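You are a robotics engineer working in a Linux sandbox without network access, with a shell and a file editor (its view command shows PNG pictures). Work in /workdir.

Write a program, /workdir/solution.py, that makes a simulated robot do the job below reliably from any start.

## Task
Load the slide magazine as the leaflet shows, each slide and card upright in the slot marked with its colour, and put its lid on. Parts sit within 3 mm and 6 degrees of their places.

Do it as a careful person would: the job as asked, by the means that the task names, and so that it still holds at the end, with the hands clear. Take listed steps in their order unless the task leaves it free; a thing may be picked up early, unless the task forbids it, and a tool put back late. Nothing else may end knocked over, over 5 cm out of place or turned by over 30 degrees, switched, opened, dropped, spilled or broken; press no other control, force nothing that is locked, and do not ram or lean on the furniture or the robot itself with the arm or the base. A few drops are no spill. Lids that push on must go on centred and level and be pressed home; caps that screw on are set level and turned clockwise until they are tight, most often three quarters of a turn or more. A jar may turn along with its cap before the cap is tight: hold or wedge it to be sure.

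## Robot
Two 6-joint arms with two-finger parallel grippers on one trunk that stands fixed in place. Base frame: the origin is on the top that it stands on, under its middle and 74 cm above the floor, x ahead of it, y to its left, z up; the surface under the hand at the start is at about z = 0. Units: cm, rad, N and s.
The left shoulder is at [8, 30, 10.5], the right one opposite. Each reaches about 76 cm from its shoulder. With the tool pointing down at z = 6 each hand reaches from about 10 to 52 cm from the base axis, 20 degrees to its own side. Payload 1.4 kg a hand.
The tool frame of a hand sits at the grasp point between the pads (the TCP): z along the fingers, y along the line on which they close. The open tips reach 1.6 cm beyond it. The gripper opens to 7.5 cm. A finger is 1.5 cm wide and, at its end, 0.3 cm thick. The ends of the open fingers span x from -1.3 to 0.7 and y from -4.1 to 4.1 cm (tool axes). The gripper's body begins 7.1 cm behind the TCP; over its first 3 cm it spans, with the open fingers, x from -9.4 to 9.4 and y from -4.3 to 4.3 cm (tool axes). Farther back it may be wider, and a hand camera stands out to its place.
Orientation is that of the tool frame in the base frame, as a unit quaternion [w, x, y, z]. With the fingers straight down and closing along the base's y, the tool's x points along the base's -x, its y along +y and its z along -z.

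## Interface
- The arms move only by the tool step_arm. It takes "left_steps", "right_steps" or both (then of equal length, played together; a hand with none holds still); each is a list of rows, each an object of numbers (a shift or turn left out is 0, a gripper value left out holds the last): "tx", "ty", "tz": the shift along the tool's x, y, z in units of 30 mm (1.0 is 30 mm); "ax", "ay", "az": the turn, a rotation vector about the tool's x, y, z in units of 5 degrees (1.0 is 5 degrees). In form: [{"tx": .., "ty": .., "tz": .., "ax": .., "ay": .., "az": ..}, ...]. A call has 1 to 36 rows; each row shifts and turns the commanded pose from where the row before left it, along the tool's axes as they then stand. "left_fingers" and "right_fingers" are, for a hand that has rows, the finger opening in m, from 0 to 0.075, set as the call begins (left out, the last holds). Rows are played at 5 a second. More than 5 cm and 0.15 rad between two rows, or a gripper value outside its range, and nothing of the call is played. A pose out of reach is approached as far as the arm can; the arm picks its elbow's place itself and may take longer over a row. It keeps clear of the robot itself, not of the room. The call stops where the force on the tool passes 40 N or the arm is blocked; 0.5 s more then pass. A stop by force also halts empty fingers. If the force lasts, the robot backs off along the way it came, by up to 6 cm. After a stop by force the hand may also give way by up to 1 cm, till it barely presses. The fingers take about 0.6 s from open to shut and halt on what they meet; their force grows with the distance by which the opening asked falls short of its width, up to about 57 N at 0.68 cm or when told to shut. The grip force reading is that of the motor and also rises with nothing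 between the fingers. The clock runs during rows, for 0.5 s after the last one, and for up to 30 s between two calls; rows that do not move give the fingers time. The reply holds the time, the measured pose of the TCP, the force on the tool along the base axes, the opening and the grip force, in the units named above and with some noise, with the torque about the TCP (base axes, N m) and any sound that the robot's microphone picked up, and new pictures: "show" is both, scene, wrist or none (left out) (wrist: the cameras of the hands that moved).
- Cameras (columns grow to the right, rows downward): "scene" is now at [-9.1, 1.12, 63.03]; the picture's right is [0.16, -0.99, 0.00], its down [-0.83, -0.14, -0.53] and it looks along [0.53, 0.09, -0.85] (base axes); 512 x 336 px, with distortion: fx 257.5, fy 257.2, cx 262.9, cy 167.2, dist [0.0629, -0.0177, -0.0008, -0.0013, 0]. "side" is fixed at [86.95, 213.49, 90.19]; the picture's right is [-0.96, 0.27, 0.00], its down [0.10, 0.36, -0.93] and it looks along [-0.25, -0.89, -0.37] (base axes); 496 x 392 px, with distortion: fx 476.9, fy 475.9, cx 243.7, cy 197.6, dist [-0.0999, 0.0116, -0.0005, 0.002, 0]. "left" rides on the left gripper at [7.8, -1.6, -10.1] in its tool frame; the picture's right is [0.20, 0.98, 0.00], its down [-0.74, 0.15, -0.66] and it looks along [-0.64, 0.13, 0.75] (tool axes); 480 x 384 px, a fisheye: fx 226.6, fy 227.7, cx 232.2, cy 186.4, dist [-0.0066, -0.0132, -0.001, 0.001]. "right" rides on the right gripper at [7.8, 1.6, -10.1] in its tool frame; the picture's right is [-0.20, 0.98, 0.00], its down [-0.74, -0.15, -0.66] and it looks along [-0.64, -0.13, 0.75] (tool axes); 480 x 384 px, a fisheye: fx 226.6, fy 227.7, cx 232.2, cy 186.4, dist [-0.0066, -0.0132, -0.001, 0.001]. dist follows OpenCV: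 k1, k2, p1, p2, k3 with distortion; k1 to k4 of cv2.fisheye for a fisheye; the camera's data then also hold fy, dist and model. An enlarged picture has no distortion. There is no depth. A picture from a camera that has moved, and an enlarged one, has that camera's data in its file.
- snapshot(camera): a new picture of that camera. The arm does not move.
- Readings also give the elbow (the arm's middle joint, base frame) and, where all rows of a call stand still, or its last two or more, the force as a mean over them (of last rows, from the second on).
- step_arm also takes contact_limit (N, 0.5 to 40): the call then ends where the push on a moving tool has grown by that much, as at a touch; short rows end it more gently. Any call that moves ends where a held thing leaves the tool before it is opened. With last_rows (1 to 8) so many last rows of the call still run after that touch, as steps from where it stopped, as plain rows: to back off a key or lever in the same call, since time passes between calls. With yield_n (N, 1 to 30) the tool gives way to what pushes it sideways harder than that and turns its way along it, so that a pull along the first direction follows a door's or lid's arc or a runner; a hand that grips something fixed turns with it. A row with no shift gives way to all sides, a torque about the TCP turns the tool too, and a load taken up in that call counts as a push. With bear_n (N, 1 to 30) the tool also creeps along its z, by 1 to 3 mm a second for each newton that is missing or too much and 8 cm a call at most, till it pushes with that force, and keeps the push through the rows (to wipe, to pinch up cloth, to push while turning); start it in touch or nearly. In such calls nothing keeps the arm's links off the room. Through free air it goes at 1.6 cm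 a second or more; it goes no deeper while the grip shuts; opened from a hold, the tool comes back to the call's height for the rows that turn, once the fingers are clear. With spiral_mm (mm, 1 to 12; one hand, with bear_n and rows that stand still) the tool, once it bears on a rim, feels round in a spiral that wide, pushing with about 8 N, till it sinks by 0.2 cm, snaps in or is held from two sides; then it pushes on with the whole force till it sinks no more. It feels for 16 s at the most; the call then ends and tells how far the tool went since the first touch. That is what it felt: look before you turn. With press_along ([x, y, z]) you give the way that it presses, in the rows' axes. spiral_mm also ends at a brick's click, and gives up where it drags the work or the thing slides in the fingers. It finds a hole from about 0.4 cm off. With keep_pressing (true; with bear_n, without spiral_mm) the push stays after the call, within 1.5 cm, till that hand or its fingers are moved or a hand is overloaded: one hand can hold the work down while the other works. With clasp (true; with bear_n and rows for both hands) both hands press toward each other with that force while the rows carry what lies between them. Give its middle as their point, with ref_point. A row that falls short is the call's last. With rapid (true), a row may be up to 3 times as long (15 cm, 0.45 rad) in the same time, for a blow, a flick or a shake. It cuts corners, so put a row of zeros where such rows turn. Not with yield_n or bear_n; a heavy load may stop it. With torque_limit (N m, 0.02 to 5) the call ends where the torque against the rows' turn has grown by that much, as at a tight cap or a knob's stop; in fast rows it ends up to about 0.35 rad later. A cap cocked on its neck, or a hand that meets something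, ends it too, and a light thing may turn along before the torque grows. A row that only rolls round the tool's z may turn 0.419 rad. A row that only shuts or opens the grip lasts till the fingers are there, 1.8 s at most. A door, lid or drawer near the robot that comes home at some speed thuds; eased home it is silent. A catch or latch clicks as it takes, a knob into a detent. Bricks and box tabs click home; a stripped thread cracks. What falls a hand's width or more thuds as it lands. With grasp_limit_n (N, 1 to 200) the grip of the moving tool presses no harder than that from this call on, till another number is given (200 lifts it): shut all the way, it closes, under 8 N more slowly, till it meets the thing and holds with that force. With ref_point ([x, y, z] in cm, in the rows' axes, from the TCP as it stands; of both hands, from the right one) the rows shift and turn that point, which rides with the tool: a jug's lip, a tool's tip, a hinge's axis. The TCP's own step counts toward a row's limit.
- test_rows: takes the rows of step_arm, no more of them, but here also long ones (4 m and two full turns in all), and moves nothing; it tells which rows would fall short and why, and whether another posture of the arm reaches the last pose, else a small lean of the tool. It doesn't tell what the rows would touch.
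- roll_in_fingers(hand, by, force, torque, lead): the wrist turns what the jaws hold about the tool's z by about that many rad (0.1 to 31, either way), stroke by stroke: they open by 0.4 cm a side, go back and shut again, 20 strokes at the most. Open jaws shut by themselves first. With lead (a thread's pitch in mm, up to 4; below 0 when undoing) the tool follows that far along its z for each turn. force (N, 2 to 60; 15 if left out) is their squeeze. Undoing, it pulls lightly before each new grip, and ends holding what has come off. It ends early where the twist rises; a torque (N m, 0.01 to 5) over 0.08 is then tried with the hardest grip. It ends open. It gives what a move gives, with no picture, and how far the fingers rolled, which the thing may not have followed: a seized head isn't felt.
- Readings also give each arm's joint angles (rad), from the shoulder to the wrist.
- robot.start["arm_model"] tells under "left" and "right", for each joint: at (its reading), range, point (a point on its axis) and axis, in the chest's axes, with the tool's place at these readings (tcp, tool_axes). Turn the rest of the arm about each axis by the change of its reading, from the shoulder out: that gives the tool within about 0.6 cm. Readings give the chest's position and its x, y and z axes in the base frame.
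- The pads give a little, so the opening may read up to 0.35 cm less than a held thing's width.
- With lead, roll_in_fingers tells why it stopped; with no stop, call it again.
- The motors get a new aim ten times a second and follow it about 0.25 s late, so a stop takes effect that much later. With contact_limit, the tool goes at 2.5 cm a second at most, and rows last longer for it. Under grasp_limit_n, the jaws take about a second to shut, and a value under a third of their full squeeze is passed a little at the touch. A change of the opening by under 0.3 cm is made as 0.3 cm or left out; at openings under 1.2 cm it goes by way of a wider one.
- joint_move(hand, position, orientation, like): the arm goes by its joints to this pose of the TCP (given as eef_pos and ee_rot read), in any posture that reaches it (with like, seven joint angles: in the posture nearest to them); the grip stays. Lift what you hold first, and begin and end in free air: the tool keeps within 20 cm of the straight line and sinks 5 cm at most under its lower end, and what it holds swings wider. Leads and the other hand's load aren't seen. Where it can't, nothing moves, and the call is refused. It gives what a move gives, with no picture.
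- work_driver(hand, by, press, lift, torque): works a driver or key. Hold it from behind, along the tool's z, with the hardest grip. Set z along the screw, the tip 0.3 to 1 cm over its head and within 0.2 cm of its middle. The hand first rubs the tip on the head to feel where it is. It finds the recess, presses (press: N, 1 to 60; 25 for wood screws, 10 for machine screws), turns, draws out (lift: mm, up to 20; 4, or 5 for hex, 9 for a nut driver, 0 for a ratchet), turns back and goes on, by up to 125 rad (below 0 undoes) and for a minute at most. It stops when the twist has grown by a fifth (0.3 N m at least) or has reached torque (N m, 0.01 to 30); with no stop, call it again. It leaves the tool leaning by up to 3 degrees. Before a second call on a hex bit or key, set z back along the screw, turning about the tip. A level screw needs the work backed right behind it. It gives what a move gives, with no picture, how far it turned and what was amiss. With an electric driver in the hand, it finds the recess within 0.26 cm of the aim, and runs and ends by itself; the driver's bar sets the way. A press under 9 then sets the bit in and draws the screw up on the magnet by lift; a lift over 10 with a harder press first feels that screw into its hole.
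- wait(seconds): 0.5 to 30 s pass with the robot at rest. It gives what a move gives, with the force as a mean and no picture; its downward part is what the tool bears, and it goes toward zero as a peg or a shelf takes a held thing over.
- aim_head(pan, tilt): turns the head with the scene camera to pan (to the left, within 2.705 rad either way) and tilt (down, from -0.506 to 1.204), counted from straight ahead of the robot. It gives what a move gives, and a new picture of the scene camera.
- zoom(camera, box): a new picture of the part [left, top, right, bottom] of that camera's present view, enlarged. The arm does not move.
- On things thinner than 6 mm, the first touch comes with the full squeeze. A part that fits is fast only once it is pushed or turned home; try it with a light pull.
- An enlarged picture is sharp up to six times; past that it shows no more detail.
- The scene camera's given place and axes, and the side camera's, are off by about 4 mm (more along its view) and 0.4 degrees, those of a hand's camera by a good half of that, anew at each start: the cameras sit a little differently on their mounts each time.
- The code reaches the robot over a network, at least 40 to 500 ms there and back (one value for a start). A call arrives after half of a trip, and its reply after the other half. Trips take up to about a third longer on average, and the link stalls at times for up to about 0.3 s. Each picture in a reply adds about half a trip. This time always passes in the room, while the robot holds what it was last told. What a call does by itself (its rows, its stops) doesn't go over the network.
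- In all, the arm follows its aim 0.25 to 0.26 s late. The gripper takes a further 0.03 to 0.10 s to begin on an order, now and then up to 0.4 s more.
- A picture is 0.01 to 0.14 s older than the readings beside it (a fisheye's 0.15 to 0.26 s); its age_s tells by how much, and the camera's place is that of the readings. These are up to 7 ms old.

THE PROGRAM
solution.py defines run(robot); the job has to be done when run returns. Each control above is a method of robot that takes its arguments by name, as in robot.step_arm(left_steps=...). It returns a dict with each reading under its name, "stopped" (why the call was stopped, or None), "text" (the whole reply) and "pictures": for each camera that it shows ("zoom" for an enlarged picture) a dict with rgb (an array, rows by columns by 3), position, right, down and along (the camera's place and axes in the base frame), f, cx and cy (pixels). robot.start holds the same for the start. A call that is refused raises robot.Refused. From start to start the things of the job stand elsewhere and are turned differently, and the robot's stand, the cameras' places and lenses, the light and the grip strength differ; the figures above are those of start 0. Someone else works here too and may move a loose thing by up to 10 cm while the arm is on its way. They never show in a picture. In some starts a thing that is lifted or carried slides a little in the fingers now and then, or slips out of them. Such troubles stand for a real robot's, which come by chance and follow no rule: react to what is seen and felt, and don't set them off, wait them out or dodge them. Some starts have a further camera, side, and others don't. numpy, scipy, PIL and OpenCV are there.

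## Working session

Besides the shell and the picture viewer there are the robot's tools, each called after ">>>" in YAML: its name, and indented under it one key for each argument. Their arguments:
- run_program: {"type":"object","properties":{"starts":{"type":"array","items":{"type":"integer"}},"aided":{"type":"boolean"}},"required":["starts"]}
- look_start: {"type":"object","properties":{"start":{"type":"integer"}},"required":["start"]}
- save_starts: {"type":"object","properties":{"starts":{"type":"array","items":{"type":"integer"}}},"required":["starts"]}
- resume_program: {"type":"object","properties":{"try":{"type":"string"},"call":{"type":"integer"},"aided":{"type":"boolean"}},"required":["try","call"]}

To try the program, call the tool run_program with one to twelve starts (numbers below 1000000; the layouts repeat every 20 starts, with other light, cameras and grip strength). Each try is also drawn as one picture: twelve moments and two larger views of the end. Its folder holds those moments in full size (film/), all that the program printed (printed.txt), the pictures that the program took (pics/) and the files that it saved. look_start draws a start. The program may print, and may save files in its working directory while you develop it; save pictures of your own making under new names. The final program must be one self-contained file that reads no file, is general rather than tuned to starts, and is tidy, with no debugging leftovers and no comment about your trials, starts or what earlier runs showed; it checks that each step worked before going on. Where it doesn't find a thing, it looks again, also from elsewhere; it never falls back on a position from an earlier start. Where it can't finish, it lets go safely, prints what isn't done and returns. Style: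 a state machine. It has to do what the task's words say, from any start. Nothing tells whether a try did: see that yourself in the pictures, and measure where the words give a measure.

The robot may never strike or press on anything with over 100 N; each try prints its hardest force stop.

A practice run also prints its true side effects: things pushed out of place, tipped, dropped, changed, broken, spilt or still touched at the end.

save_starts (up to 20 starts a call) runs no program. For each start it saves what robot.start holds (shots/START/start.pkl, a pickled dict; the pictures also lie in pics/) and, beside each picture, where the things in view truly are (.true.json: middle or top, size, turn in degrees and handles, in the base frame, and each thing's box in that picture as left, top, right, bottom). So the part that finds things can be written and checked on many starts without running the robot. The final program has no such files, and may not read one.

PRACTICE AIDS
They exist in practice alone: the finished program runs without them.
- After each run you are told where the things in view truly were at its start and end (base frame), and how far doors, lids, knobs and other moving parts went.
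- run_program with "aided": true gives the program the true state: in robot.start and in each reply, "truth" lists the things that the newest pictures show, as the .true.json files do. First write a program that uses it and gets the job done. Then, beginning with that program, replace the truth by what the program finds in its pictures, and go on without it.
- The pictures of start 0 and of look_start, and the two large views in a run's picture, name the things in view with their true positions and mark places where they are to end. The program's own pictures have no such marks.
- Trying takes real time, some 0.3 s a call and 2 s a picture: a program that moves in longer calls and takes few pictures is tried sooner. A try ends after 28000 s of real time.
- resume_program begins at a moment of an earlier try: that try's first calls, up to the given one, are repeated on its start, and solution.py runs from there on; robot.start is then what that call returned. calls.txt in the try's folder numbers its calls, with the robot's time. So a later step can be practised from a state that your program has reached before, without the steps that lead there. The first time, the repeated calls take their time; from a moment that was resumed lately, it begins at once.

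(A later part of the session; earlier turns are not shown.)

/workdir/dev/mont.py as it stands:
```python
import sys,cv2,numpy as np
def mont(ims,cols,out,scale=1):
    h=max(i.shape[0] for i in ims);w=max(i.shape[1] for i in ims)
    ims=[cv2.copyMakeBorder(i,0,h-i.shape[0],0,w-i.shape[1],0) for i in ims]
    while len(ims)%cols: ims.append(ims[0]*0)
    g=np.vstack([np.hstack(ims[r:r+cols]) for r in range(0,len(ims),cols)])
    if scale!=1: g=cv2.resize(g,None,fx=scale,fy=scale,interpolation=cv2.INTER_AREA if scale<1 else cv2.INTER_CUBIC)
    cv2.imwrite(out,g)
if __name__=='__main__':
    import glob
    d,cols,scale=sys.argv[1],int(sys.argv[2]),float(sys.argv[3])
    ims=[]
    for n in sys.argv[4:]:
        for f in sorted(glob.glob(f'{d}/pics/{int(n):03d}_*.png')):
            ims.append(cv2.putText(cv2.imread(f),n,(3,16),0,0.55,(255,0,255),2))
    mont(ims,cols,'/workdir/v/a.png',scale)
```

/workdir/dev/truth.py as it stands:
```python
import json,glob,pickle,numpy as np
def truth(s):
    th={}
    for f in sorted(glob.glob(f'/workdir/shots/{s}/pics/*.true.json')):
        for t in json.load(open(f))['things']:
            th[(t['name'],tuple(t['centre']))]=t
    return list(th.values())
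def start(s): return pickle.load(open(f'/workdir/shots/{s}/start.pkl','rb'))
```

View /workdir/v/a.png

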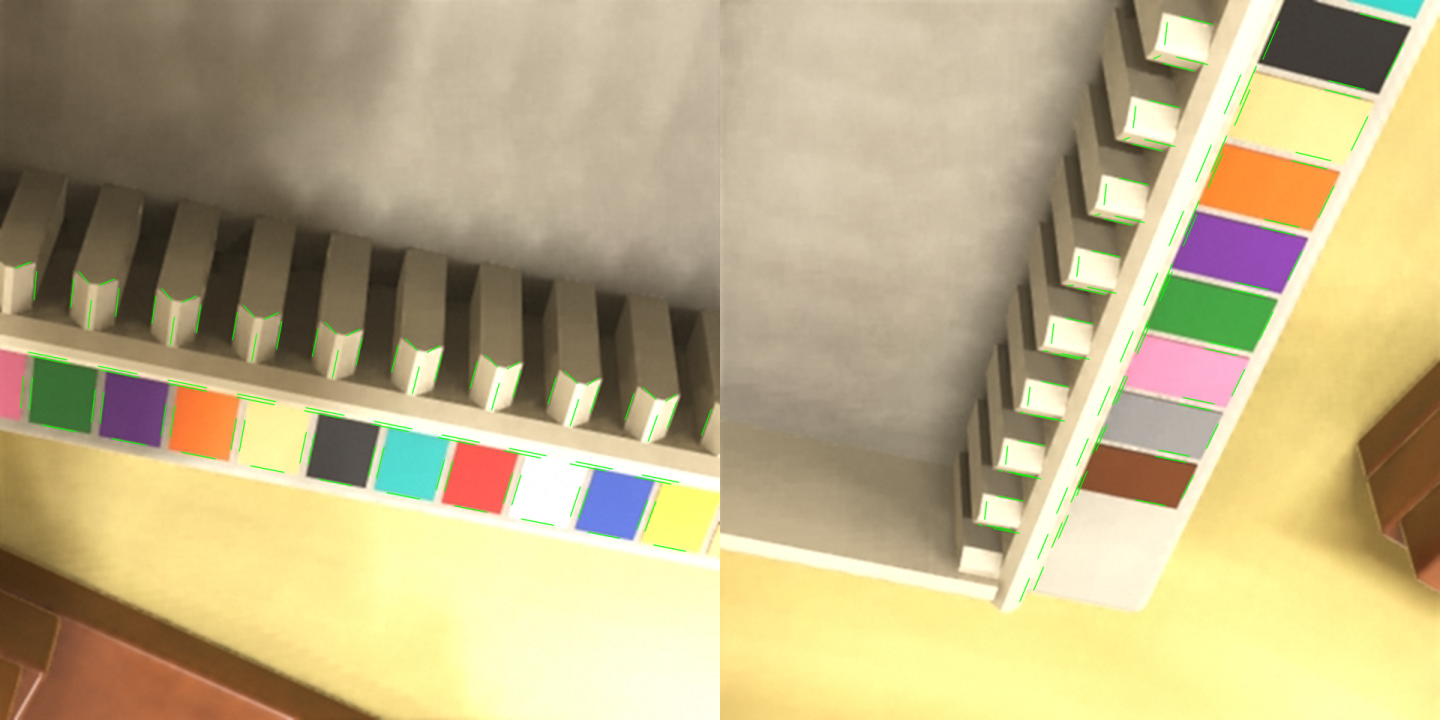

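```bash
cd /workdir; ls; ls dev; cat dev/p0_head.py dev/p1_geom.py dev/p2_kin.py
```

```text
dev
pics
runs
shots
solution.py
start0
tab.py
v
c1.py
c2.py
cal.pkl
e1.py
e2.py
e3.py
kin0.py
lib.py
m1.py
m2.py
m3.py
m4.py
mT.pkl
magT.pkl
mont.py
p0_head.py
p1_geom.py
p2_kin.py
p3_fit.py
p4_kit.py
reach.py
reach2.py
t1.py
t2.py
truth.py
util.py
import time

import cv2
import numpy as np
from scipy.optimize import least_squares, linear_sum_assignment
from scipy.spatial.transform import Rotation

# ---------------------------------------------------------------- poses and cameras

UP = np.array([0.0, 0.0, 1.0])


def turn(vector):
    return Rotation.from_rotvec(vector).as_matrix()


def turn_of(R):
    return Rotation.from_matrix(R).as_rotvec()


def pose(R=np.eye(3), p=(0, 0, 0)):
    T = np.eye(4)
    T[:3, :3], T[:3, 3] = R, p
    return T


def shift(x=0.0, y=0.0, z=0.0):
    return pose(p=(x, y, z))


def flat(x, y, yaw, z=0.0):
    return pose(turn([0, 0, yaw]), (x, y, z))


def twist(v):
    return pose(turn(v[3:]), v[:3])


def inv(T):
    return pose(T[:3, :3].T, -T[:3, :3].T @ T[:3, 3])


def apply(T, points):
    return np.asarray(points, float) @ T[:3, :3].T + T[:3, 3]


def heading(T):
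    return float(np.arctan2(T[1, 0] - T[0, 1], T[0, 0] + T[1, 1]))


def levelled(T, z=0.0):
    return flat(T[0, 3], T[1, 3], heading(T), z)


def apart(A, B):
    """Distance (cm) and angle (rad) between two poses."""
    return np.linalg.norm(A[:3, 3] - B[:3, 3]), np.linalg.norm(turn_of(A[:3, :3].T @ B[:3, :3]))


def wrap(angle, period=2 * np.pi):
    return (angle + period / 2) % period - period / 2


def grid(*axes):
    return np.stack(np.meshgrid(*axes, indexing="ij"), -1).reshape(-1, len(axes))


HALF_TURN = flat(0, 0, np.pi)


class Picture:
    """A picture with its lens; T is the camera's pose as the robot reads it."""

    def __init__(self, data):
        self.rgb = np.asarray(data["rgb"])
        self.height, self.width = self.rgb.shape[:2]
        axes = np.c_[data["right"], data["down"], data["along"]]
        self.T = pose(Rotation.from_matrix(axes).as_matrix(), data["position"])
        self.f = np.array([data["f"], data.get("fy", data["f"])], float)
        self.c = np.array([data["cx"], data["cy"]], float)
        self.model, self.k = data.get("model"), data.get("dist")
        self.blurs = {}

    def pixels(self, X):
        """Pixels of points that are given in the camera's frame."""
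        xy, z = X[..., :2], X[..., 2:]
        if self.model == "fisheye":
            r = np.maximum(np.linalg.norm(xy, axis=-1, keepdims=True), 1e-9)
            t = np.arctan2(r, z)
            xy = xy / r * t * (1 + sum(k * t ** (2 * i + 2) for i, k in enumerate(self.k)))
        else:
            xy = xy / np.maximum(z, 1e-3)
            if self.model == "radial":
                r2 = np.minimum((xy ** 2).sum(-1, keepdims=True), 2.5)
                xy = xy * (1 + self.k[0] * r2 + self.k[1] * r2 ** 2)
        return xy * self.f + self.c

    def project(self, points):
        return self.pixels(apply(inv(self.T), points))

    def rays(self, uv):
        """Directions, in the camera's frame, through these pixels."""
        want = (np.asarray(uv, float) - self.c) / self.f
        xy = want.copy()
        for _ in range(8):
            r2 = (xy ** 2).sum(-1, keepdims=True)
            xy = want / (1 + self.k[0] * r2 + self.k[1] * r2 ** 2) if self.model else want
        if self.model == "fisheye":
            t = np.maximum(np.linalg.norm(xy, axis=-1, keepdims=True), 1e-9)
            return np.concatenate([xy / t * np.sin(t), np.cos(t)], -1)
        return np.concatenate([xy, np.ones_like(xy[..., :1])], -1)

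    def on_level(self, uv, z):
        """Where the rays through these pixels meet the level z."""
        d = self.rays(uv) @ self.T[:3, :3].T
        return self.T[:3, 3] + d * ((z - self.T[2, 3]) / np.minimum(d[..., 2:], -1e-3))

    def inside(self, uv, margin=1.0):
        return ((uv >= margin) & (uv <= np.array([self.width, self.height]) - 1 - margin)).all(-1)

    def sample(self, uv, blur=0.7):
        """Colours (0..1) at these pixels."""
        if blur not in self.blurs:
            self.blurs[blur] = cv2.GaussianBlur(self.rgb.astype(np.float32) / 255, (0, 0), blur)
        count = uv.size // 2
        at = np.zeros((count // 1024 + 1, 1024, 2), np.float32)
        at.reshape(-1, 2)[:count] = np.clip(uv.reshape(-1, 2), -9, 9999)
        out = cv2.remap(self.blurs[blur], at, None, cv2.INTER_LINEAR, borderMode=cv2.BORDER_REPLICATE)
        return out.reshape(-1, 3)[:count].reshape(uv.shape[:-1] + (3,))


class Box:
    """A box about the origin of T, with half sizes."""

    def __init__(self, T, half):
        self.T, self.half = T, np.asarray(half, float)

    @classmethod
    def spanning(cls, low, high):
        low, high = np.array(low, float), np.array(high, float)
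        return cls(shift(*(low + high) / 2), np.abs(high - low) / 2)

    def at(self, T):
        return Box(T @ self.T, self.half)

    def grown(self, by):
        return Box(self.T, self.half + by)

    def corners(self):
        return apply(self.T, grid([-1, 1], [-1, 1], [-1, 1]) * self.half)

    def distance(self, points):
        d = np.abs((points - self.T[:3, 3]) @ self.T[:3, :3]) - self.half
        return np.linalg.norm(np.maximum(d, 0), axis=-1) + np.minimum(d.max(-1), 0)

    def hides(self, eye, points):
        """Whether the box lies between the eye and each point."""
        back = inv(self.T)
        a = apply(back, points)
        d = apply(back, eye) - a
        d = np.where(np.abs(d) < 1e-9, 1e-9, d)
        t0, t1 = (-self.half - a) / d, (self.half - a) / d
        enter, leave = np.minimum(t0, t1).max(-1), np.maximum(t0, t1).min(-1)
        return (leave > np.maximum(enter, 0) + 1e-4) & (enter < 1)


def seen(eye, points, boxes):
    free = np.ones(len(points), bool)
    for box in boxes:
        free &= ~box.hides(eye, points)
    return free

# ---------------------------------------------------------------- the arms' geometry

JOINTS = [0, 1, 3, 4, 5, 6]
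TIP = 1.6


def about(axis, angle):
    """A stack of rotations about one coordinate axis."""
    R = np.zeros(np.shape(angle) + (3, 3))
    i, j = (axis + 1) % 3, (axis + 2) % 3
    R[..., axis, axis] = 1
    R[..., i, i] = R[..., j, j] = np.cos(angle)
    R[..., j, i] = np.sin(angle)
    R[..., i, j] = -R[..., j, i]
    return R


class Chain:
    """Closed-form kinematics of one arm, and the balls that stand for its bulk."""

    def __init__(self, start, hand):
        model = start["arm_model"][hand]
        chest = np.array(start["chest position"], float)
        q, points = np.array(model["at"])[JOINTS], np.array(model["point"])[JOINTS] + chest
        self.limits = np.array(model["range"])[JOINTS]
        self.side = float(np.sign(model["axis"][0][2]))
        self.foot = np.array([points[0, 0], points[0, 1], 0.0])
        shoulder, elbow, wrist, bend = (points[1:5] - self.foot) @ about(2, self.side * q[0])
        self.shoulder = shoulder * [1, 0, 1]
        self.upper, self.fore = np.linalg.norm(elbow - shoulder), np.linalg.norm(wrist - elbow)
        self.kink = np.arctan2(*(wrist - elbow)[::2]) - q[1] - q[2]
        self.neck = (bend - wrist) @ about(1, q[1:4].sum())[:, 2]
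        self.tool = np.zeros(3)
        T = self.forward(q)
        self.tool = (np.array(model["tcp"]) + chest - T[:3, 3]) @ T[:3, :3]
        camera = Picture(start["pictures"][hand]).T
        self.camera = inv(self.forward(q)) @ camera

    def frames(self, q):
        """Positions and axes of the upper arm, forearm, wrist and tool."""
        q = np.asarray(q, float)
        swing = about(2, self.side * q[..., 0])
        p1, R1 = self.foot + swing @ self.shoulder, swing @ about(1, q[..., 1])
        p2, R2 = p1 + self.upper * R1[..., 2], R1 @ about(1, q[..., 2] + self.kink)
        p3, R3 = p2 + self.fore * R2[..., 2], R2 @ about(1, q[..., 3] - self.kink)
        R4 = R3 @ about(0, self.side * (q[..., 4] - np.pi / 2)) @ about(2, self.side * q[..., 5])
        return (p1, R1), (p2, R2), (p3, R3), (p3 + self.neck * R3[..., 2] + R4 @ self.tool, R4)

    def forward(self, q):
        p, R = self.frames(q)[3]
        T = np.zeros(p.shape[:-1] + (4, 4))
        T[..., :3, :3], T[..., :3, 3], T[..., 3, 3] = R, p, 1
        return T

    def jacobian(self, q):
        """Shift and turn of the TCP along the base axes, for each joint."""
        (p1, R1), (p2, _), (p3, R3), (p, R) = self.frames(q)
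        bend = p3 + self.neck * R3[:, 2]
        axes = np.array([self.side * UP, R1[:, 1], R1[:, 1], R1[:, 1], self.side * R3[:, 0], self.side * R[:, 2]])
        return np.vstack([np.cross(axes, p - np.array([self.foot, p1, p2, p3, bend, bend])).T, axes.T])

    def inverse(self, T):
        """Joint angles for these poses, and the room (rad) to the nearest limit; below 0 is out of reach."""
        R = T[..., :3, :3]
        bend = T[..., :3, 3] - R @ self.tool - self.foot
        yaw = np.arctan2(bend[..., 1], bend[..., 0])
        local = about(2, -yaw) @ R
        pitch = np.arctan2(local[..., 0, 2], local[..., 2, 2]) % (2 * np.pi)
        lean = -np.arcsin(np.clip(local[..., 1, 2], -1, 1))
        rest = about(0, -lean) @ about(1, -pitch) @ local
        out = np.hypot(bend[..., 0], bend[..., 1]) - self.neck * np.sin(pitch) - self.shoulder[0]
        up = bend[..., 2] - self.neck * np.cos(pitch) - self.shoulder[2]
        cos = (out ** 2 + up ** 2 - self.upper ** 2 - self.fore ** 2) / (2 * self.upper * self.fore)
        fold = np.arccos(np.clip(cos, -1, 1))
        lift = np.arctan2(out, up) - np.arctan2(self.fore * np.sin(fold), self.upper + self.fore * np.cos(fold))
        q = np.stack([self.side * yaw, lift, fold - self.kink, pitch - lift - fold + self.kink,
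                      np.pi / 2 + self.side * lean, self.side * np.arctan2(rest[..., 1, 0], rest[..., 0, 0])], -1)
        return q, np.where(cos > 1, -0.3 - (cos - 1), self.room(q))

    def room(self, q):
        room = np.minimum(q - self.limits[:, 0], self.limits[:, 1] - q).min(-1)
        return np.minimum(room, q[..., 2] + self.kink - 0.3)

    def hand_balls(self, opening):
        """Balls (x, y, z, radius) that fill the hand, in the tool frame."""
        balls = [(-4.45, 0, z, 3.1) for z in (-16.5, -14, -11.5)]
        balls += [(x, y, -8.7, 1.8) for x in (-7.6, -4.3, -0.8) for y in (-2.8, 0, 2.8)]
        lens = self.camera[:3, 3]
        balls += [(*lens, 2.2), (*(lens + [-3.5, 0, -0.8]), 1.0), (*(lens + [-6, 0, -1.3]), 1.0)]
        for z, back, radius in ((1.2, -0.3, 0.4), (0.3, -0.9, 0.45), (-0.8, -1.6, 0.55), (-2.2, -2.6, 0.75),
                                (-4.0, -4.2, 1.0), (-6.2, -8.2, 1.15)):
            for x in np.linspace(back, 0.1, 2 + int(-back / 2)):
                balls += [(x, s * (opening / 2 + radius - 0.2), z, radius) for s in (-1, 1)]
        return np.array(balls)

    def balls(self, q, hand):
        """Centres and radii of the whole arm's balls; those of the links come first."""
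        links = ([(0, 0, z, 4.2) for z in (4, 9, 14, 19)] + [(0, 0, self.upper, 5.0)],
                 [(-4.5, 0, 4, 4.8), (-3.5, 0, 9, 4.0), (-2.3, 0, 14.5, 3.8), (-1, 0, 20, 3.8)],
                 [(0, 0, 0, 4.6), (-3.5, 0, 4, 3.4), (-3.5, 0, self.neck, 3.6), (0, 0, self.neck, 3.6)], hand)
        centres = [p[..., None, :] + np.asarray(b)[:, :3] @ np.swapaxes(R, -1, -2)
                   for (p, R), b in zip(self.frames(q), links)]
        return np.concatenate(centres, -2), np.concatenate([np.asarray(b)[:, 3] for b in links])
```

```bash
cd /workdir; cat dev/p3_fit.py dev/p4_kit.py dev/lib.py
```

```text
# ---------------------------------------------------------------- fitting a shape to a picture

class Shape:
    """What a thing looks like: short pieces of its edges, spots of known colour, and its solid boxes."""

    def __init__(self):
        self.edges, self.spots, self.boxes = np.zeros((0, 13)), np.zeros((0, 6)), []

    def line(self, a, b, weight=1.0, piece=0.7, across=(0, 0, 0), step=(0, 0, 0)):
        """An edge; step is the change of colour when it is crossed along across, where that is known."""
        a, b = np.array(a, float), np.array(b, float)
        n = max(1, round(np.linalg.norm(b - a) / piece))
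        rows = [np.r_[a + (b - a) * (i + 0.5) / n, (b - a) * 0.4 / n, across, step, weight] for i in range(n)]
        self.edges = np.vstack([self.edges, rows])

    def outline(self, box, weight=1.0, piece=0.7, axes=(0, 1, 2)):
        corners = box.corners()
        for axis in axes:
            bit = 4 >> axis
            for i in range(8):
                if not i & bit:
                    self.line(corners[i], corners[i | bit], weight, piece)

    def sticker(self, x0, x1, y0, y1, z, step):
        """The rim of a flat coloured patch that faces up."""
        size = np.linalg.norm(step)
        for a, b, across in (((x0, y0), (x1, y0), (0, 1)), ((x0, y1), (x1, y1), (0, -1)),
                             ((x0, y0), (x0, y1), (1, 0)), ((x1, y0), (x1, y1), (-1, 0))):
            self.line((*a, z), (*b, z), min(1.0, 2 * size), 0.75, (*across, 0), step / size)

    def paint(self, points, colour):
        points = np.atleast_2d(points)
        self.spots = np.vstack([self.spots, np.c_[points, np.tile(colour, (len(points), 1))]])

    def add(self, other, T):
        edges, spots = other.edges.copy(), other.spots.copy()
        edges[:, :3], spots[:, :3] = apply(T, edges[:, :3]), apply(T, spots[:, :3])
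        edges[:, 3:6], edges[:, 6:9] = edges[:, 3:6] @ T[:3, :3].T, edges[:, 6:9] @ T[:3, :3].T
        self.edges, self.spots = np.vstack([self.edges, edges]), np.vstack([self.spots, spots])
        self.boxes += [box.at(T) for box in other.boxes]
        return self


class Match:
    """A shape's pose T in the camera's frame, with the share of its edges that were seen there."""

    def __init__(self, T, score=0.0, colour=0.0, count=0, spread=None):
        self.T, self.score, self.colour, self.count, self.spread = T, score, colour, count, spread


class Fitter:
    """Finds a shape in a picture, near the pose T (camera's frame); other boxes, in that frame, hide parts of it."""

    def __init__(self, picture, shape, T, hiding=()):
        self.picture, self.shape, self.T, self.hiding = picture, shape, T, list(hiding)

    def visible(self, T, points):
        X = apply(T, points)
        boxes = [box.at(T).grown(-0.02) for box in self.shape.boxes] + self.hiding
        return (X[:, 2] > 1) & self.picture.inside(self.picture.pixels(X), 3) & seen(np.zeros(3), X, boxes)

    def moves(self, T, points):
        """Pixels of the points, and how they move with a small twist of the shape."""
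        uv = self.picture.pixels(apply(T, points))
        steps = np.eye(6) * 1e-3
        return uv, np.stack([self.picture.pixels(apply(T @ twist(s), points)) - uv for s in steps], -1) * 1e3

    def pieces(self, T):
        """The edges in view, their pixel spans and their pixel normals."""
        e = self.shape.edges
        e = e[self.visible(T, e[:, :3] + e[:, 3:6]) & self.visible(T, e[:, :3] - e[:, 3:6])]
        uv = self.picture.pixels(apply(T, e[:, :3]))
        span = self.picture.pixels(apply(T, e[:, :3] + e[:, 3:6])) - uv
        length = np.linalg.norm(span, axis=1, keepdims=True)
        normal = span[:, ::-1] * [1, -1] / np.maximum(length, 1e-6)
        across = self.picture.pixels(apply(T, e[:, :3] + 0.01 * e[:, 6:9])) - uv
        normal *= np.where((across * normal).sum(1, keepdims=True) < 0, -1, 1)
        keep = length[:, 0] > 0.8
        return e[keep], span[keep], normal[keep]

    @staticmethod
    def strength(change, step):
        """How much a change of colour is like the edge's own, from 0 to 1."""
        g = np.where(step.any(-1), np.maximum((change * step).sum(-1), 0), np.linalg.norm(change, axis=-1))
        return g ** 2 / (g ** 2 + 0.03 ** 2), g

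    def likeness(self, T, twists, blur):
        """For each twist of the shape, how well the spots' colours agree with the picture."""
        spots = self.shape.spots[self.visible(T, self.shape.spots[:, :3])]
        if len(spots) < 6:
            return np.zeros(len(twists))
        uv, J = self.moves(T, spots[:, :3])
        want = hue_space(spots[:, 3:])
        want -= want.mean(0)
        out = []
        for part in np.array_split(twists, 1 + len(twists) * len(spots) // 400000):
            got = hue_space(self.picture.sample(uv + np.einsum("nij,hj->hni", J, part), blur))
            got -= got.mean(1, keepdims=True)
            out.append((got * want).sum((1, 2)) / np.sqrt(((got ** 2).sum((1, 2)) + 1e-3) * (want ** 2).sum() + 1e-9))
        return np.concatenate(out)

    def crispness(self, T, twists, blur):
        """For each twist of the shape, how well its edges lie on edges of the picture."""
        e, _, normal = self.pieces(T)
        if not len(e):
            return np.zeros(len(twists))
        uv, J = self.moves(T, e[:, :3])
        out = []
        for part in np.array_split(twists, 1 + len(twists) * len(e) // 400000):
            at = uv + np.einsum("nij,hj->hni", J, part)
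            change = self.picture.sample(at + normal * blur, blur) - self.picture.sample(at - normal * blur, blur)
            out.append(self.strength(change * 0.35, e[:, 9:12])[0] @ e[:, 12] / e[:, 12].sum())
        return np.concatenate(out)

    def search(self, spread, grain, keep=3, tries=4000, colour=1.0):
        """The best few poses within the spread (a covariance of twists), each good to about grain cm."""
        random = np.random.default_rng(0)
        values, axes = np.linalg.eigh(spread)
        root = axes * np.sqrt(np.maximum(values, 0))
        blur = max(0.8, round(grain * self.picture.f[0] / np.linalg.norm(self.T[:3, 3]), 1))

        def merit(units, width):
            twists = units @ root.T
            return (self.crispness(self.T, twists, width) + colour * self.likeness(self.T, twists, width)
                    - 0.004 * (units ** 2).sum(1))

        points = self.shape.edges[self.visible(self.T, self.shape.edges[:, :3]), :3]
        if len(points) < 4:
            return []
        J = self.moves(self.T, points)[1].reshape(-1, 6) @ root
        gains, ways = np.linalg.eigh(J.T @ J / len(points))
        gains = np.sqrt(np.maximum(gains, 1e-9))
        units = random.normal(size=(tries, 6)) * 1.2
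        scores, found = merit(units, 1.5 * blur), []
        for _ in range(3 * keep):
            best = units[np.argmax(scores)]
            scores[np.linalg.norm((units - best) @ ways * gains, axis=1) < 5 * blur] = -9
            for width in (3.0, 2.0, 1.2, 0.7):
                near = best + random.normal(size=(120, 6)) * np.minimum(width * blur / gains, 0.3 * width) @ ways.T
                near[0] = best
                values = merit(near, blur)
                best = near[np.argmax(values)]
            found.append((values.max(), self.T @ twist(root @ best)))
        return [T for _, T in sorted(found, key=lambda pair: -pair[0])[:keep]]

    def offsets(self, T, window):
        """For each edge in view: the offset (px) to the likeliest edge of the picture, its strength and its lever."""
        e, span, normal = self.pieces(T)
        uv, J = self.moves(T, e[:, :3])
        d = np.arange(-2.5 * window - 1.5, 2.5 * window + 1.6, 0.5)
        at = (uv[:, None, None] + d[:, None, None] * normal[:, None, None]
              + np.linspace(-1, 1, 7)[:, None] * span[:, None, None])
        profile = self.picture.sample(at).mean(2)
        power, g = self.strength(profile[:, 2:] - profile[:, :-2], e[:, None, 9:12])
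        d = d[2:-2]
        low, mid, high = g[:, :-2], g[:, 1:-1], g[:, 2:]
        merit = np.where((mid >= low) & (mid > high), power[:, 1:-1] * np.exp(-0.5 * (d / window) ** 2), 0)
        rows, best = np.arange(len(e)), merit.argmax(1)
        fine = 0.25 * (high - low)[rows, best] / np.maximum((2 * mid - low - high)[rows, best], 1e-6)
        power = np.where(merit[rows, best] > 0, power[rows, best + 1], 0)
        return d[best] + np.clip(fine, -0.25, 0.25), power, e[:, 12], np.einsum("ni,nij->nj", normal, J)

    def refine(self, T, spread, windows=(4, 3, 2, 1.5, 1.2, 1, 1)):
        """Draws the edges onto those of the picture, from T on."""
        prior = np.linalg.inv(spread + np.eye(6) * 1e-9)
        for window in windows:
            if len(self.pieces(T)[0]) < 6:
                return Match(T)
            d, power, weight, J = self.offsets(T, window)
            away = inv(self.T) @ T
            away = np.r_[away[:3, 3], turn_of(away[:3, :3])]
            step = np.zeros(6)
            for _ in range(4):
                w = weight * power / (1 + ((d - J @ step) / (0.6 * window)) ** 2) ** 2
                information = J.T @ (J * w[:, None]) + prior
                step = np.linalg.solve(information, J.T @ (w * d) - prior @ away)
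            T = T @ twist(step)
        score = (weight * power * np.exp(-0.5 * (d - J @ step) ** 2)).sum() / weight.sum()
        colour = self.likeness(T, np.zeros((1, 6)), 0.7)[0]
        return Match(T, score, colour, weight.sum(), np.linalg.inv(information))

    def find(self, spread, grain=0.1, keep=3, tries=4000, colour=1.0):
        matches = [self.refine(T, spread) for T in self.search(spread, grain, keep, tries, colour)]
        return max(matches, key=lambda m: m.score + colour * m.colour, default=Match(self.T))


def hue_space(rgb):
    """Colours in terms that count hue for more than brightness."""
    return rgb @ np.array([[0.35, 1.0, 0.6], [0.35, -1.0, 0.6], [0.35, 0.0, -1.2]], np.float32)


def spread_of(cm, degrees):
    """A covariance of twists from the standard deviations along and about the axes."""
    return np.diag(np.r_[np.broadcast_to(cm, 3), np.radians(np.broadcast_to(degrees, 3))] ** 2)


def carried(spread, T):
    """The spread of twists in one frame, as twists of the frame that lies at T in it."""
    R, (x, y, z) = T[:3, :3], T[:3, 3]
    A = np.block([[R.T, R.T @ np.array([[0, z, -y], [-z, 0, x], [y, -x, 0]])], [np.zeros((3, 3)), R.T]])
    return A @ spread @ A.T

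# ---------------------------------------------------------------- the kit

PALETTE = {name: np.array(rgb) / 255 for name, rgb in {
    "brown": (112, 62, 42), "grey": (140, 140, 140), "pink": (232, 125, 165), "green": (50, 135, 50),
    "purple": (110, 55, 145), "orange": (245, 120, 35), "card": (228, 195, 125), "black": (52, 52, 50),
    "teal": (40, 170, 155), "red": (205, 45, 42), "white": (235, 232, 222), "blue": (50, 75, 175),
    "yellow": (240, 205, 35)}.items()}
PLATE, WALL, LABEL = np.array([0.76, 0.74, 0.69]), np.array([0.78, 0.74, 0.62]), np.array([0.82, 0.2, 0.19])
WOOD, TOP = np.array([0.42, 0.22, 0.13]), np.array([0.85, 0.78, 0.42])

SLOTS, PITCH, FIRST_SLOT = 14, 0.8, 5.99
FLOOR, LEDGE, RIM = 1.5, 2.4, 3.62
SLIDE = np.array([2.5, 0.15, 2.5])
TAB = Box.spanning((-1.25, -0.15, 2.5), (1.25, 0.15, 3.4))
GROOVES = ((-3.3, 0.8), (3.3, 2.0))
DIM=dict(xi=3.58,xo=5.08,w=0.35,lx=3.0,l0=-6.0,l1=-7.9,gx=3.38,g0=-5.62,g1=7.18,gz=2.5,wx=2.96,wz=3.6,rx=2.78,rz=3.8,tx=2.05,tz=3.72,w0=-5.19,w1=6.77,tw=0.21,tb=3.5,y0=FIRST_SLOT)

def slot_y(k):
    return DIM['y0'] - PITCH * k


def mark_points(k):
    return grid([-4.85, -4.4, -3.95, 3.95, 4.4, 4.85], [slot_y(k)], [FLOOR])


def magazine_shape(marks=None):
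    """The magazine: x across the slots, y from the label to the far end. marks are the slots' colours, if read."""
    from types import SimpleNamespace
    D=SimpleNamespace(**DIM)
    s = Shape()
    s.boxes = [Box.spanning((-5.4, -8.25, 0), (5.4, 8.25, FLOOR)), Box.spanning((-D.gx, D.g0, 0), (D.gx, D.g1, D.gz)),
               Box.spanning((-D.wx, D.w0, 0), (D.wx, D.w1, min(D.wz,D.tb))),
               *[Box.spanning((side * (D.rx-.03), D.w0, 0), (side * (D.rx+.03), D.w1, D.rz)) for side in (-1, 1)]]
    s.sticker(-D.lx, D.lx, D.l1, D.l0, FLOOR, LABEL - PLATE)
    s.paint(grid(np.linspace(-2.7, 2.7, 7), [-7.7, -6.25], [FLOOR]), LABEL)
    s.paint(grid([-4.8, -3.8, 3.8, 4.8], [-7.5, -6.5, -5.5, 7.0, 7.7], [FLOOR]), PLATE)
    s.paint(grid([-2.4, 0, 2.4], np.linspace(-4, 6, 5), [3.5]), WALL * 0.8)
    for side in (-1, 1):
        for k in range(SLOTS):
            colour = PALETTE[marks[k]] if marks else PLATE * 0.5
            s.sticker(*sorted((side * D.xi, side * D.xo)), slot_y(k) - D.w, slot_y(k) + D.w, FLOOR, colour - PLATE)
            if k:
                y=slot_y(k-.5)
                s.line((side*D.tx,y,D.tz),(side*2.6,y,D.tz),0.4)
                for t in (-1,1): s.line((side*D.tx,y+t*D.tw,D.tb),(side*2.6,y+t*D.tw,D.tb),0.3)
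                for t in (-1,1): s.line((side*D.tx,y+t*D.tw,D.tb),(side*D.tx,y,D.tz),0.3)
        for x, z in ((D.gx, D.gz), (D.wx, D.wz), (D.rx, D.rz)):
            s.line((side * x, -5, z), (side * x, 6.6, z), 0.5)
    for y in (D.g0,D.g1): s.line((-3.2,y,D.gz),(3.2,y,D.gz),0.3)
    if marks:
        for k in range(SLOTS):
            s.paint(mark_points(k), PALETTE[marks[k]])
    else:
        s.outline(s.boxes[0], 0.5)
    return s
import os,glob,json,pickle,sys
D0=os.path.dirname(os.path.abspath(__file__)) if '__file__' in globals() else '/workdir/dev'
for _f in sorted(glob.glob('/workdir/dev/p[0-9]*.py')): exec(compile(open(_f).read(),_f,'exec'))
from mont import mont
from truth import truth,start
def rundir(run): return glob.glob(f'/workdir/runs/{run:03d}_*')[0]
def load(run,n):
    f=glob.glob(f'{rundir(run)}/pics/{n:03d}_*.png')[0]
    c=json.load(open(f[:-3]+'json'));c['rgb']=cv2.imread(f)[...,::-1].copy();return Picture(c)
def draw(F,T,s=2,im=None,col=(0,255,0)):
    if im is None: im=cv2.resize(F.picture.rgb[...,::-1],None,fx=s,fy=s,interpolation=cv2.INTER_CUBIC)
    e,span,n=F.pieces(T);uv=F.picture.pixels(apply(T,e[:,:3]))
    for a,b in zip(uv-span*.7,uv+span*.7):
        cv2.line(im,tuple(np.round(((a+.5)*s-.5)*16).astype(int).tolist()),tuple(np.round(((b+.5)*s-.5)*16).astype(int).tolist()),col,1,cv2.LINE_AA,4)
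    return im
MARKS='brown grey pink green purple orange card black teal red white blue yellow card'.split()
def vec(T): return np.round(np.r_[T[:3,3],np.degrees(turn_of(T[:3,:3]))],2)
np.set_printoptions(suppress=True,linewidth=170)
```

```bash
cd /workdir; cat dev/e3.py; cat dev/reach.py; cat dev/truth.py; cat dev/mont.py
```

```text
import pickle
def zoom_box(pic, X, margin):
    """fisheye box whose enlargement shows points X (camera frame)"""
    t=X[:,:2]/X[:,2:]
    lo,hi=t.min(0)-margin,t.max(0)+margin
    mid,half=(lo+hi)/2,(hi-lo).max()/2
    want=np.r_[mid-half,mid+half]
    aim=want.copy()
    for _ in range(8):
        m=(aim[:2]+aim[2:])/2
        e=pic.pixels(np.array([[aim[0],m[1],1],[m[0],aim[1],1],[aim[2],m[1],1],[m[0],aim[3],1]]))
        box=np.clip([e[0,0],e[1,1],e[2,0],e[3,1]],0,[pic.width,pic.height]*2)
        r=pic.rays(grid(box[::2],box[1::2]));r=r[:,:2]/np.maximum(r[:,2:],0.2)
        aim+=0.6*(want-np.r_[r.min(0),r.max(0)])
    return [int(round(v)) for v in box]
def run(robot):
    st=robot.start
    T={t['name']:t for t in st['truth']}
    t=T['slide magazine'];M=flat(*t['centre'][:2],np.radians(t['yaw']))
    h='left' if M[1,3]>0 else 'right'
    C=Chain(st,h);fish=Picture(st['pictures'][h])
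    log=[];rng=np.random.default_rng(1)
    q=np.array(st[h+'_joint angles'])[JOINTS];T0=C.forward(q)
    quat=Rotation.from_matrix(T0[:3,:3]).as_quat()
    r=robot.joint_move(hand=h,position=T0[:3,3].tolist(),orientation=[float(quat[3]),*map(float,quat[:3])])
    cmd=[q]
    def play(q1,still=0):
        q0=cmd[0];d,a=apart(C.forward(q0),C.forward(q1))
        n=max(1,int(np.ceil(max(d/2.5,a/0.1,np.abs(q1-q0).max()/0.1))))
        P=C.forward(np.linspace(q0,q1,n+1));rows=[]
        for A,B in zip(P,P[1:]):
            D=inv(A)@B
            rows.append(dict(zip(('tx','ty','tz','ax','ay','az'),map(float,np.r_[D[:3,3]/3,np.degrees(turn_of(D[:3,:3]))/5]))))
        t0=time.time()
        r=robot.step_arm(**{h+'_steps':rows+[{'tx':0}]*still});cmd[0]=q1
        log.append(dict(cmd=q1,rows=n+still,real=time.time()-t0,r={k:v for k,v in r.items() if k not in('pictures','truth')}))
        return r
    def shot():
        cam=C.forward(cmd[0])@C.camera
        box=zoom_box(fish,apply(inv(cam)@M,grid([-5,5],[-7,7],[1.5])),0.03)
        t0=time.time()
        z=robot.zoom(camera=h,box=box);log[-1]['pic']=z['pictures']['zoom'];log[-1]['pt']=time.time()-t0
    def sample():
        while 1:
            th=rng.uniform(0,50);F=np.eye(4) if rng.random()<.5 else HALF_TURN
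            G=M@shift(rng.uniform(-1,1),rng.uniform(-4,6),rng.uniform(10.5,13)+th/30)@flat(0,0,rng.uniform(-.5,.5))@F@pose(turn([0,np.radians(th),0])@np.diag([1.,-1,-1]))
            q,room=C.inverse(G)
            if room>0.1 and np.abs(q-cmd[0]).max()<2: return q
    play(C.inverse(shift(0,0,1.5)@T0)[0])
    for i in range(14):
        play(sample(),3);shot()
    for j in range(6):
        e=np.eye(6)[j]
        for d in (0.04,0.03,-0.04,-0.03):
            play(cmd[0]+d*e*(0.7 if j in(1,2) else 1),3);shot()
    pickle.dump((h,M,log),open('log.pkl','wb'))
for f in ['p0_head','p1_geom','p2_kin']: exec(open(f+'.py').read())
from truth import *
ORDER='brown grey pink green purple orange cardA black teal red white blue yellow cardB'.split()
SEAT=dict(brown=('A',12,0),green=('A',4,0),cardA=('A',-4,0),orange=('A',-12,0),pink=('A',8,1),grey=('A',0,1),red=('A',-8,1),black=('B',-12,0),yellow=('B',-4,0),blue=('B',4,0),cardB=('B',12,0),teal=('B',-8,1),white=('B',0,1),purple=('B',8,1))
def layout(s):
    T={t['name']:t for t in truth(s)}
    P=lambda t,z=0:flat(*t['centre'][:2],np.radians(t['yaw']),z)
    racks=dict(A=P(T['grey slide'])@shift(0,-3.3),B=P(T['white slide'])@shift(0,-3.3))
    sl={n:racks[r]@shift(x,3.3 if b else -3.3,4.5 if b else 3.3) for n,(r,x,b) in SEAT.items()}
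    return racks,sl,P(T['slide magazine']),P(T['magazine lid'])
def grasp(th,gx,depth=1.0):
    R=turn([0,th,0])@np.diag([1.,-1,-1])
    return pose(R,np.array([gx,0,2.5-depth])-R@[0,0,TIP])
def clear(C,q,op,boxes):
    c,r=C.balls(q,C.hand_balls(op))
    d=c[...,2]-r
    d[...,:2]=9
    for b in boxes: d=np.minimum(d,b.distance(c)-r)
    return d.min(-1)
def rng(a,ok):
    return f'{a[ok].min():.0f}..{a[ok].max():.0f}' if ok.any() else '-'
if __name__=='__main__':
  ths=np.arange(-40,91,2.5)
  for s in range(19):
    st=start(s);racks,sl,mag,lid=layout(s)
    Cs={h:Chain(st,h) for h in('left','right')}
    fixed=[Box.spanning([-15,-4.6,0],[15,4.6,2]).at(r) for r in racks.values()]+[Box.spanning([-15,2.3,0],[15,4.3,3.2]).at(r) for r in racks.values()]
    fixed+=[Box.spanning([-3.4,-5.6,0],[3.4,7.2,3.8]).at(mag),Box.spanning([-3.3,-6.4,0],[3.3,6.4,6.5]).at(lid),Box.spanning([-4.5,-4.5,0],[4.5,4.5,6]),Box(pose(turn([0,-.2,0]),(-6,0,30)),[2.5,2.5,31])]
    out=[]
    for k,n in enumerate(ORDER):
        boxes=fixed+[Box(sl[m],[2.5,.15,2.5]) for m in ORDER[k+1:]]
        txt=[];direct=[]
        for h,C in Cs.items():
            pick=np.zeros(len(ths),bool);place=pick.copy()
            G=np.array([grasp(np.radians(t),np.clip(t/30,0,1.5)) for t in ths])
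            for F in (np.eye(4),HALF_TURN):
                for tgt,acc in ((sl[n],pick),(mag@shift(0,6-.8*k,5.2),place)):
                    ok=np.ones(len(ths),bool)
                    for dz in (0,3):
                        q,room=C.inverse(shift(0,0,dz)@tgt@F@G)
                        ok&=(room>0.08)&(clear(C,q,1.5,boxes)>0.3)
                    acc|=ok
            txt.append(h[0]+' pick '+rng(ths,pick)+' place '+rng(ths,place))
            if (pick&place).any(): direct.append(np.abs(ths[pick&place]).min())
        out.append(f'{n}:{min(direct):.0f}' if direct else f'\n     !!{n} {txt}\n')
    print(s,' '.join(out))
import json,glob,pickle,numpy as np
def truth(s):
    th={}
    for f in sorted(glob.glob(f'/workdir/shots/{s}/pics/*.true.json')):
        for t in json.load(open(f))['things']:
            th[(t['name'],tuple(t['centre']))]=t
    return list(th.values())
def start(s): return pickle.load(open(f'/workdir/shots/{s}/start.pkl','rb'))
import sys,cv2,numpy as np
def mont(ims,cols,out,scale=1):
    h=max(i.shape[0] for i in ims);w=max(i.shape[1] for i in ims)
    ims=[cv2.copyMakeBorder(i,0,h-i.shape[0],0,w-i.shape[1],0) for i in ims]
    while len(ims)%cols: ims.append(ims[0]*0)
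    g=np.vstack([np.hstack(ims[r:r+cols]) for r in range(0,len(ims),cols)])
    if scale!=1: g=cv2.resize(g,None,fx=scale,fy=scale,interpolation=cv2.INTER_AREA if scale<1 else cv2.INTER_CUBIC)
    cv2.imwrite(out,g)
if __name__=='__main__':
    import glob
    d,cols,scale=sys.argv[1],int(sys.argv[2]),float(sys.argv[3])
    ims=[]
    for n in sys.argv[4:]:
        for f in sorted(glob.glob(f'{d}/pics/{int(n):03d}_*.png')):
            ims.append(cv2.putText(cv2.imread(f),n,(3,16),0,0.55,(255,0,255),2))
    mont(ims,cols,'/workdir/v/a.png',scale)
```

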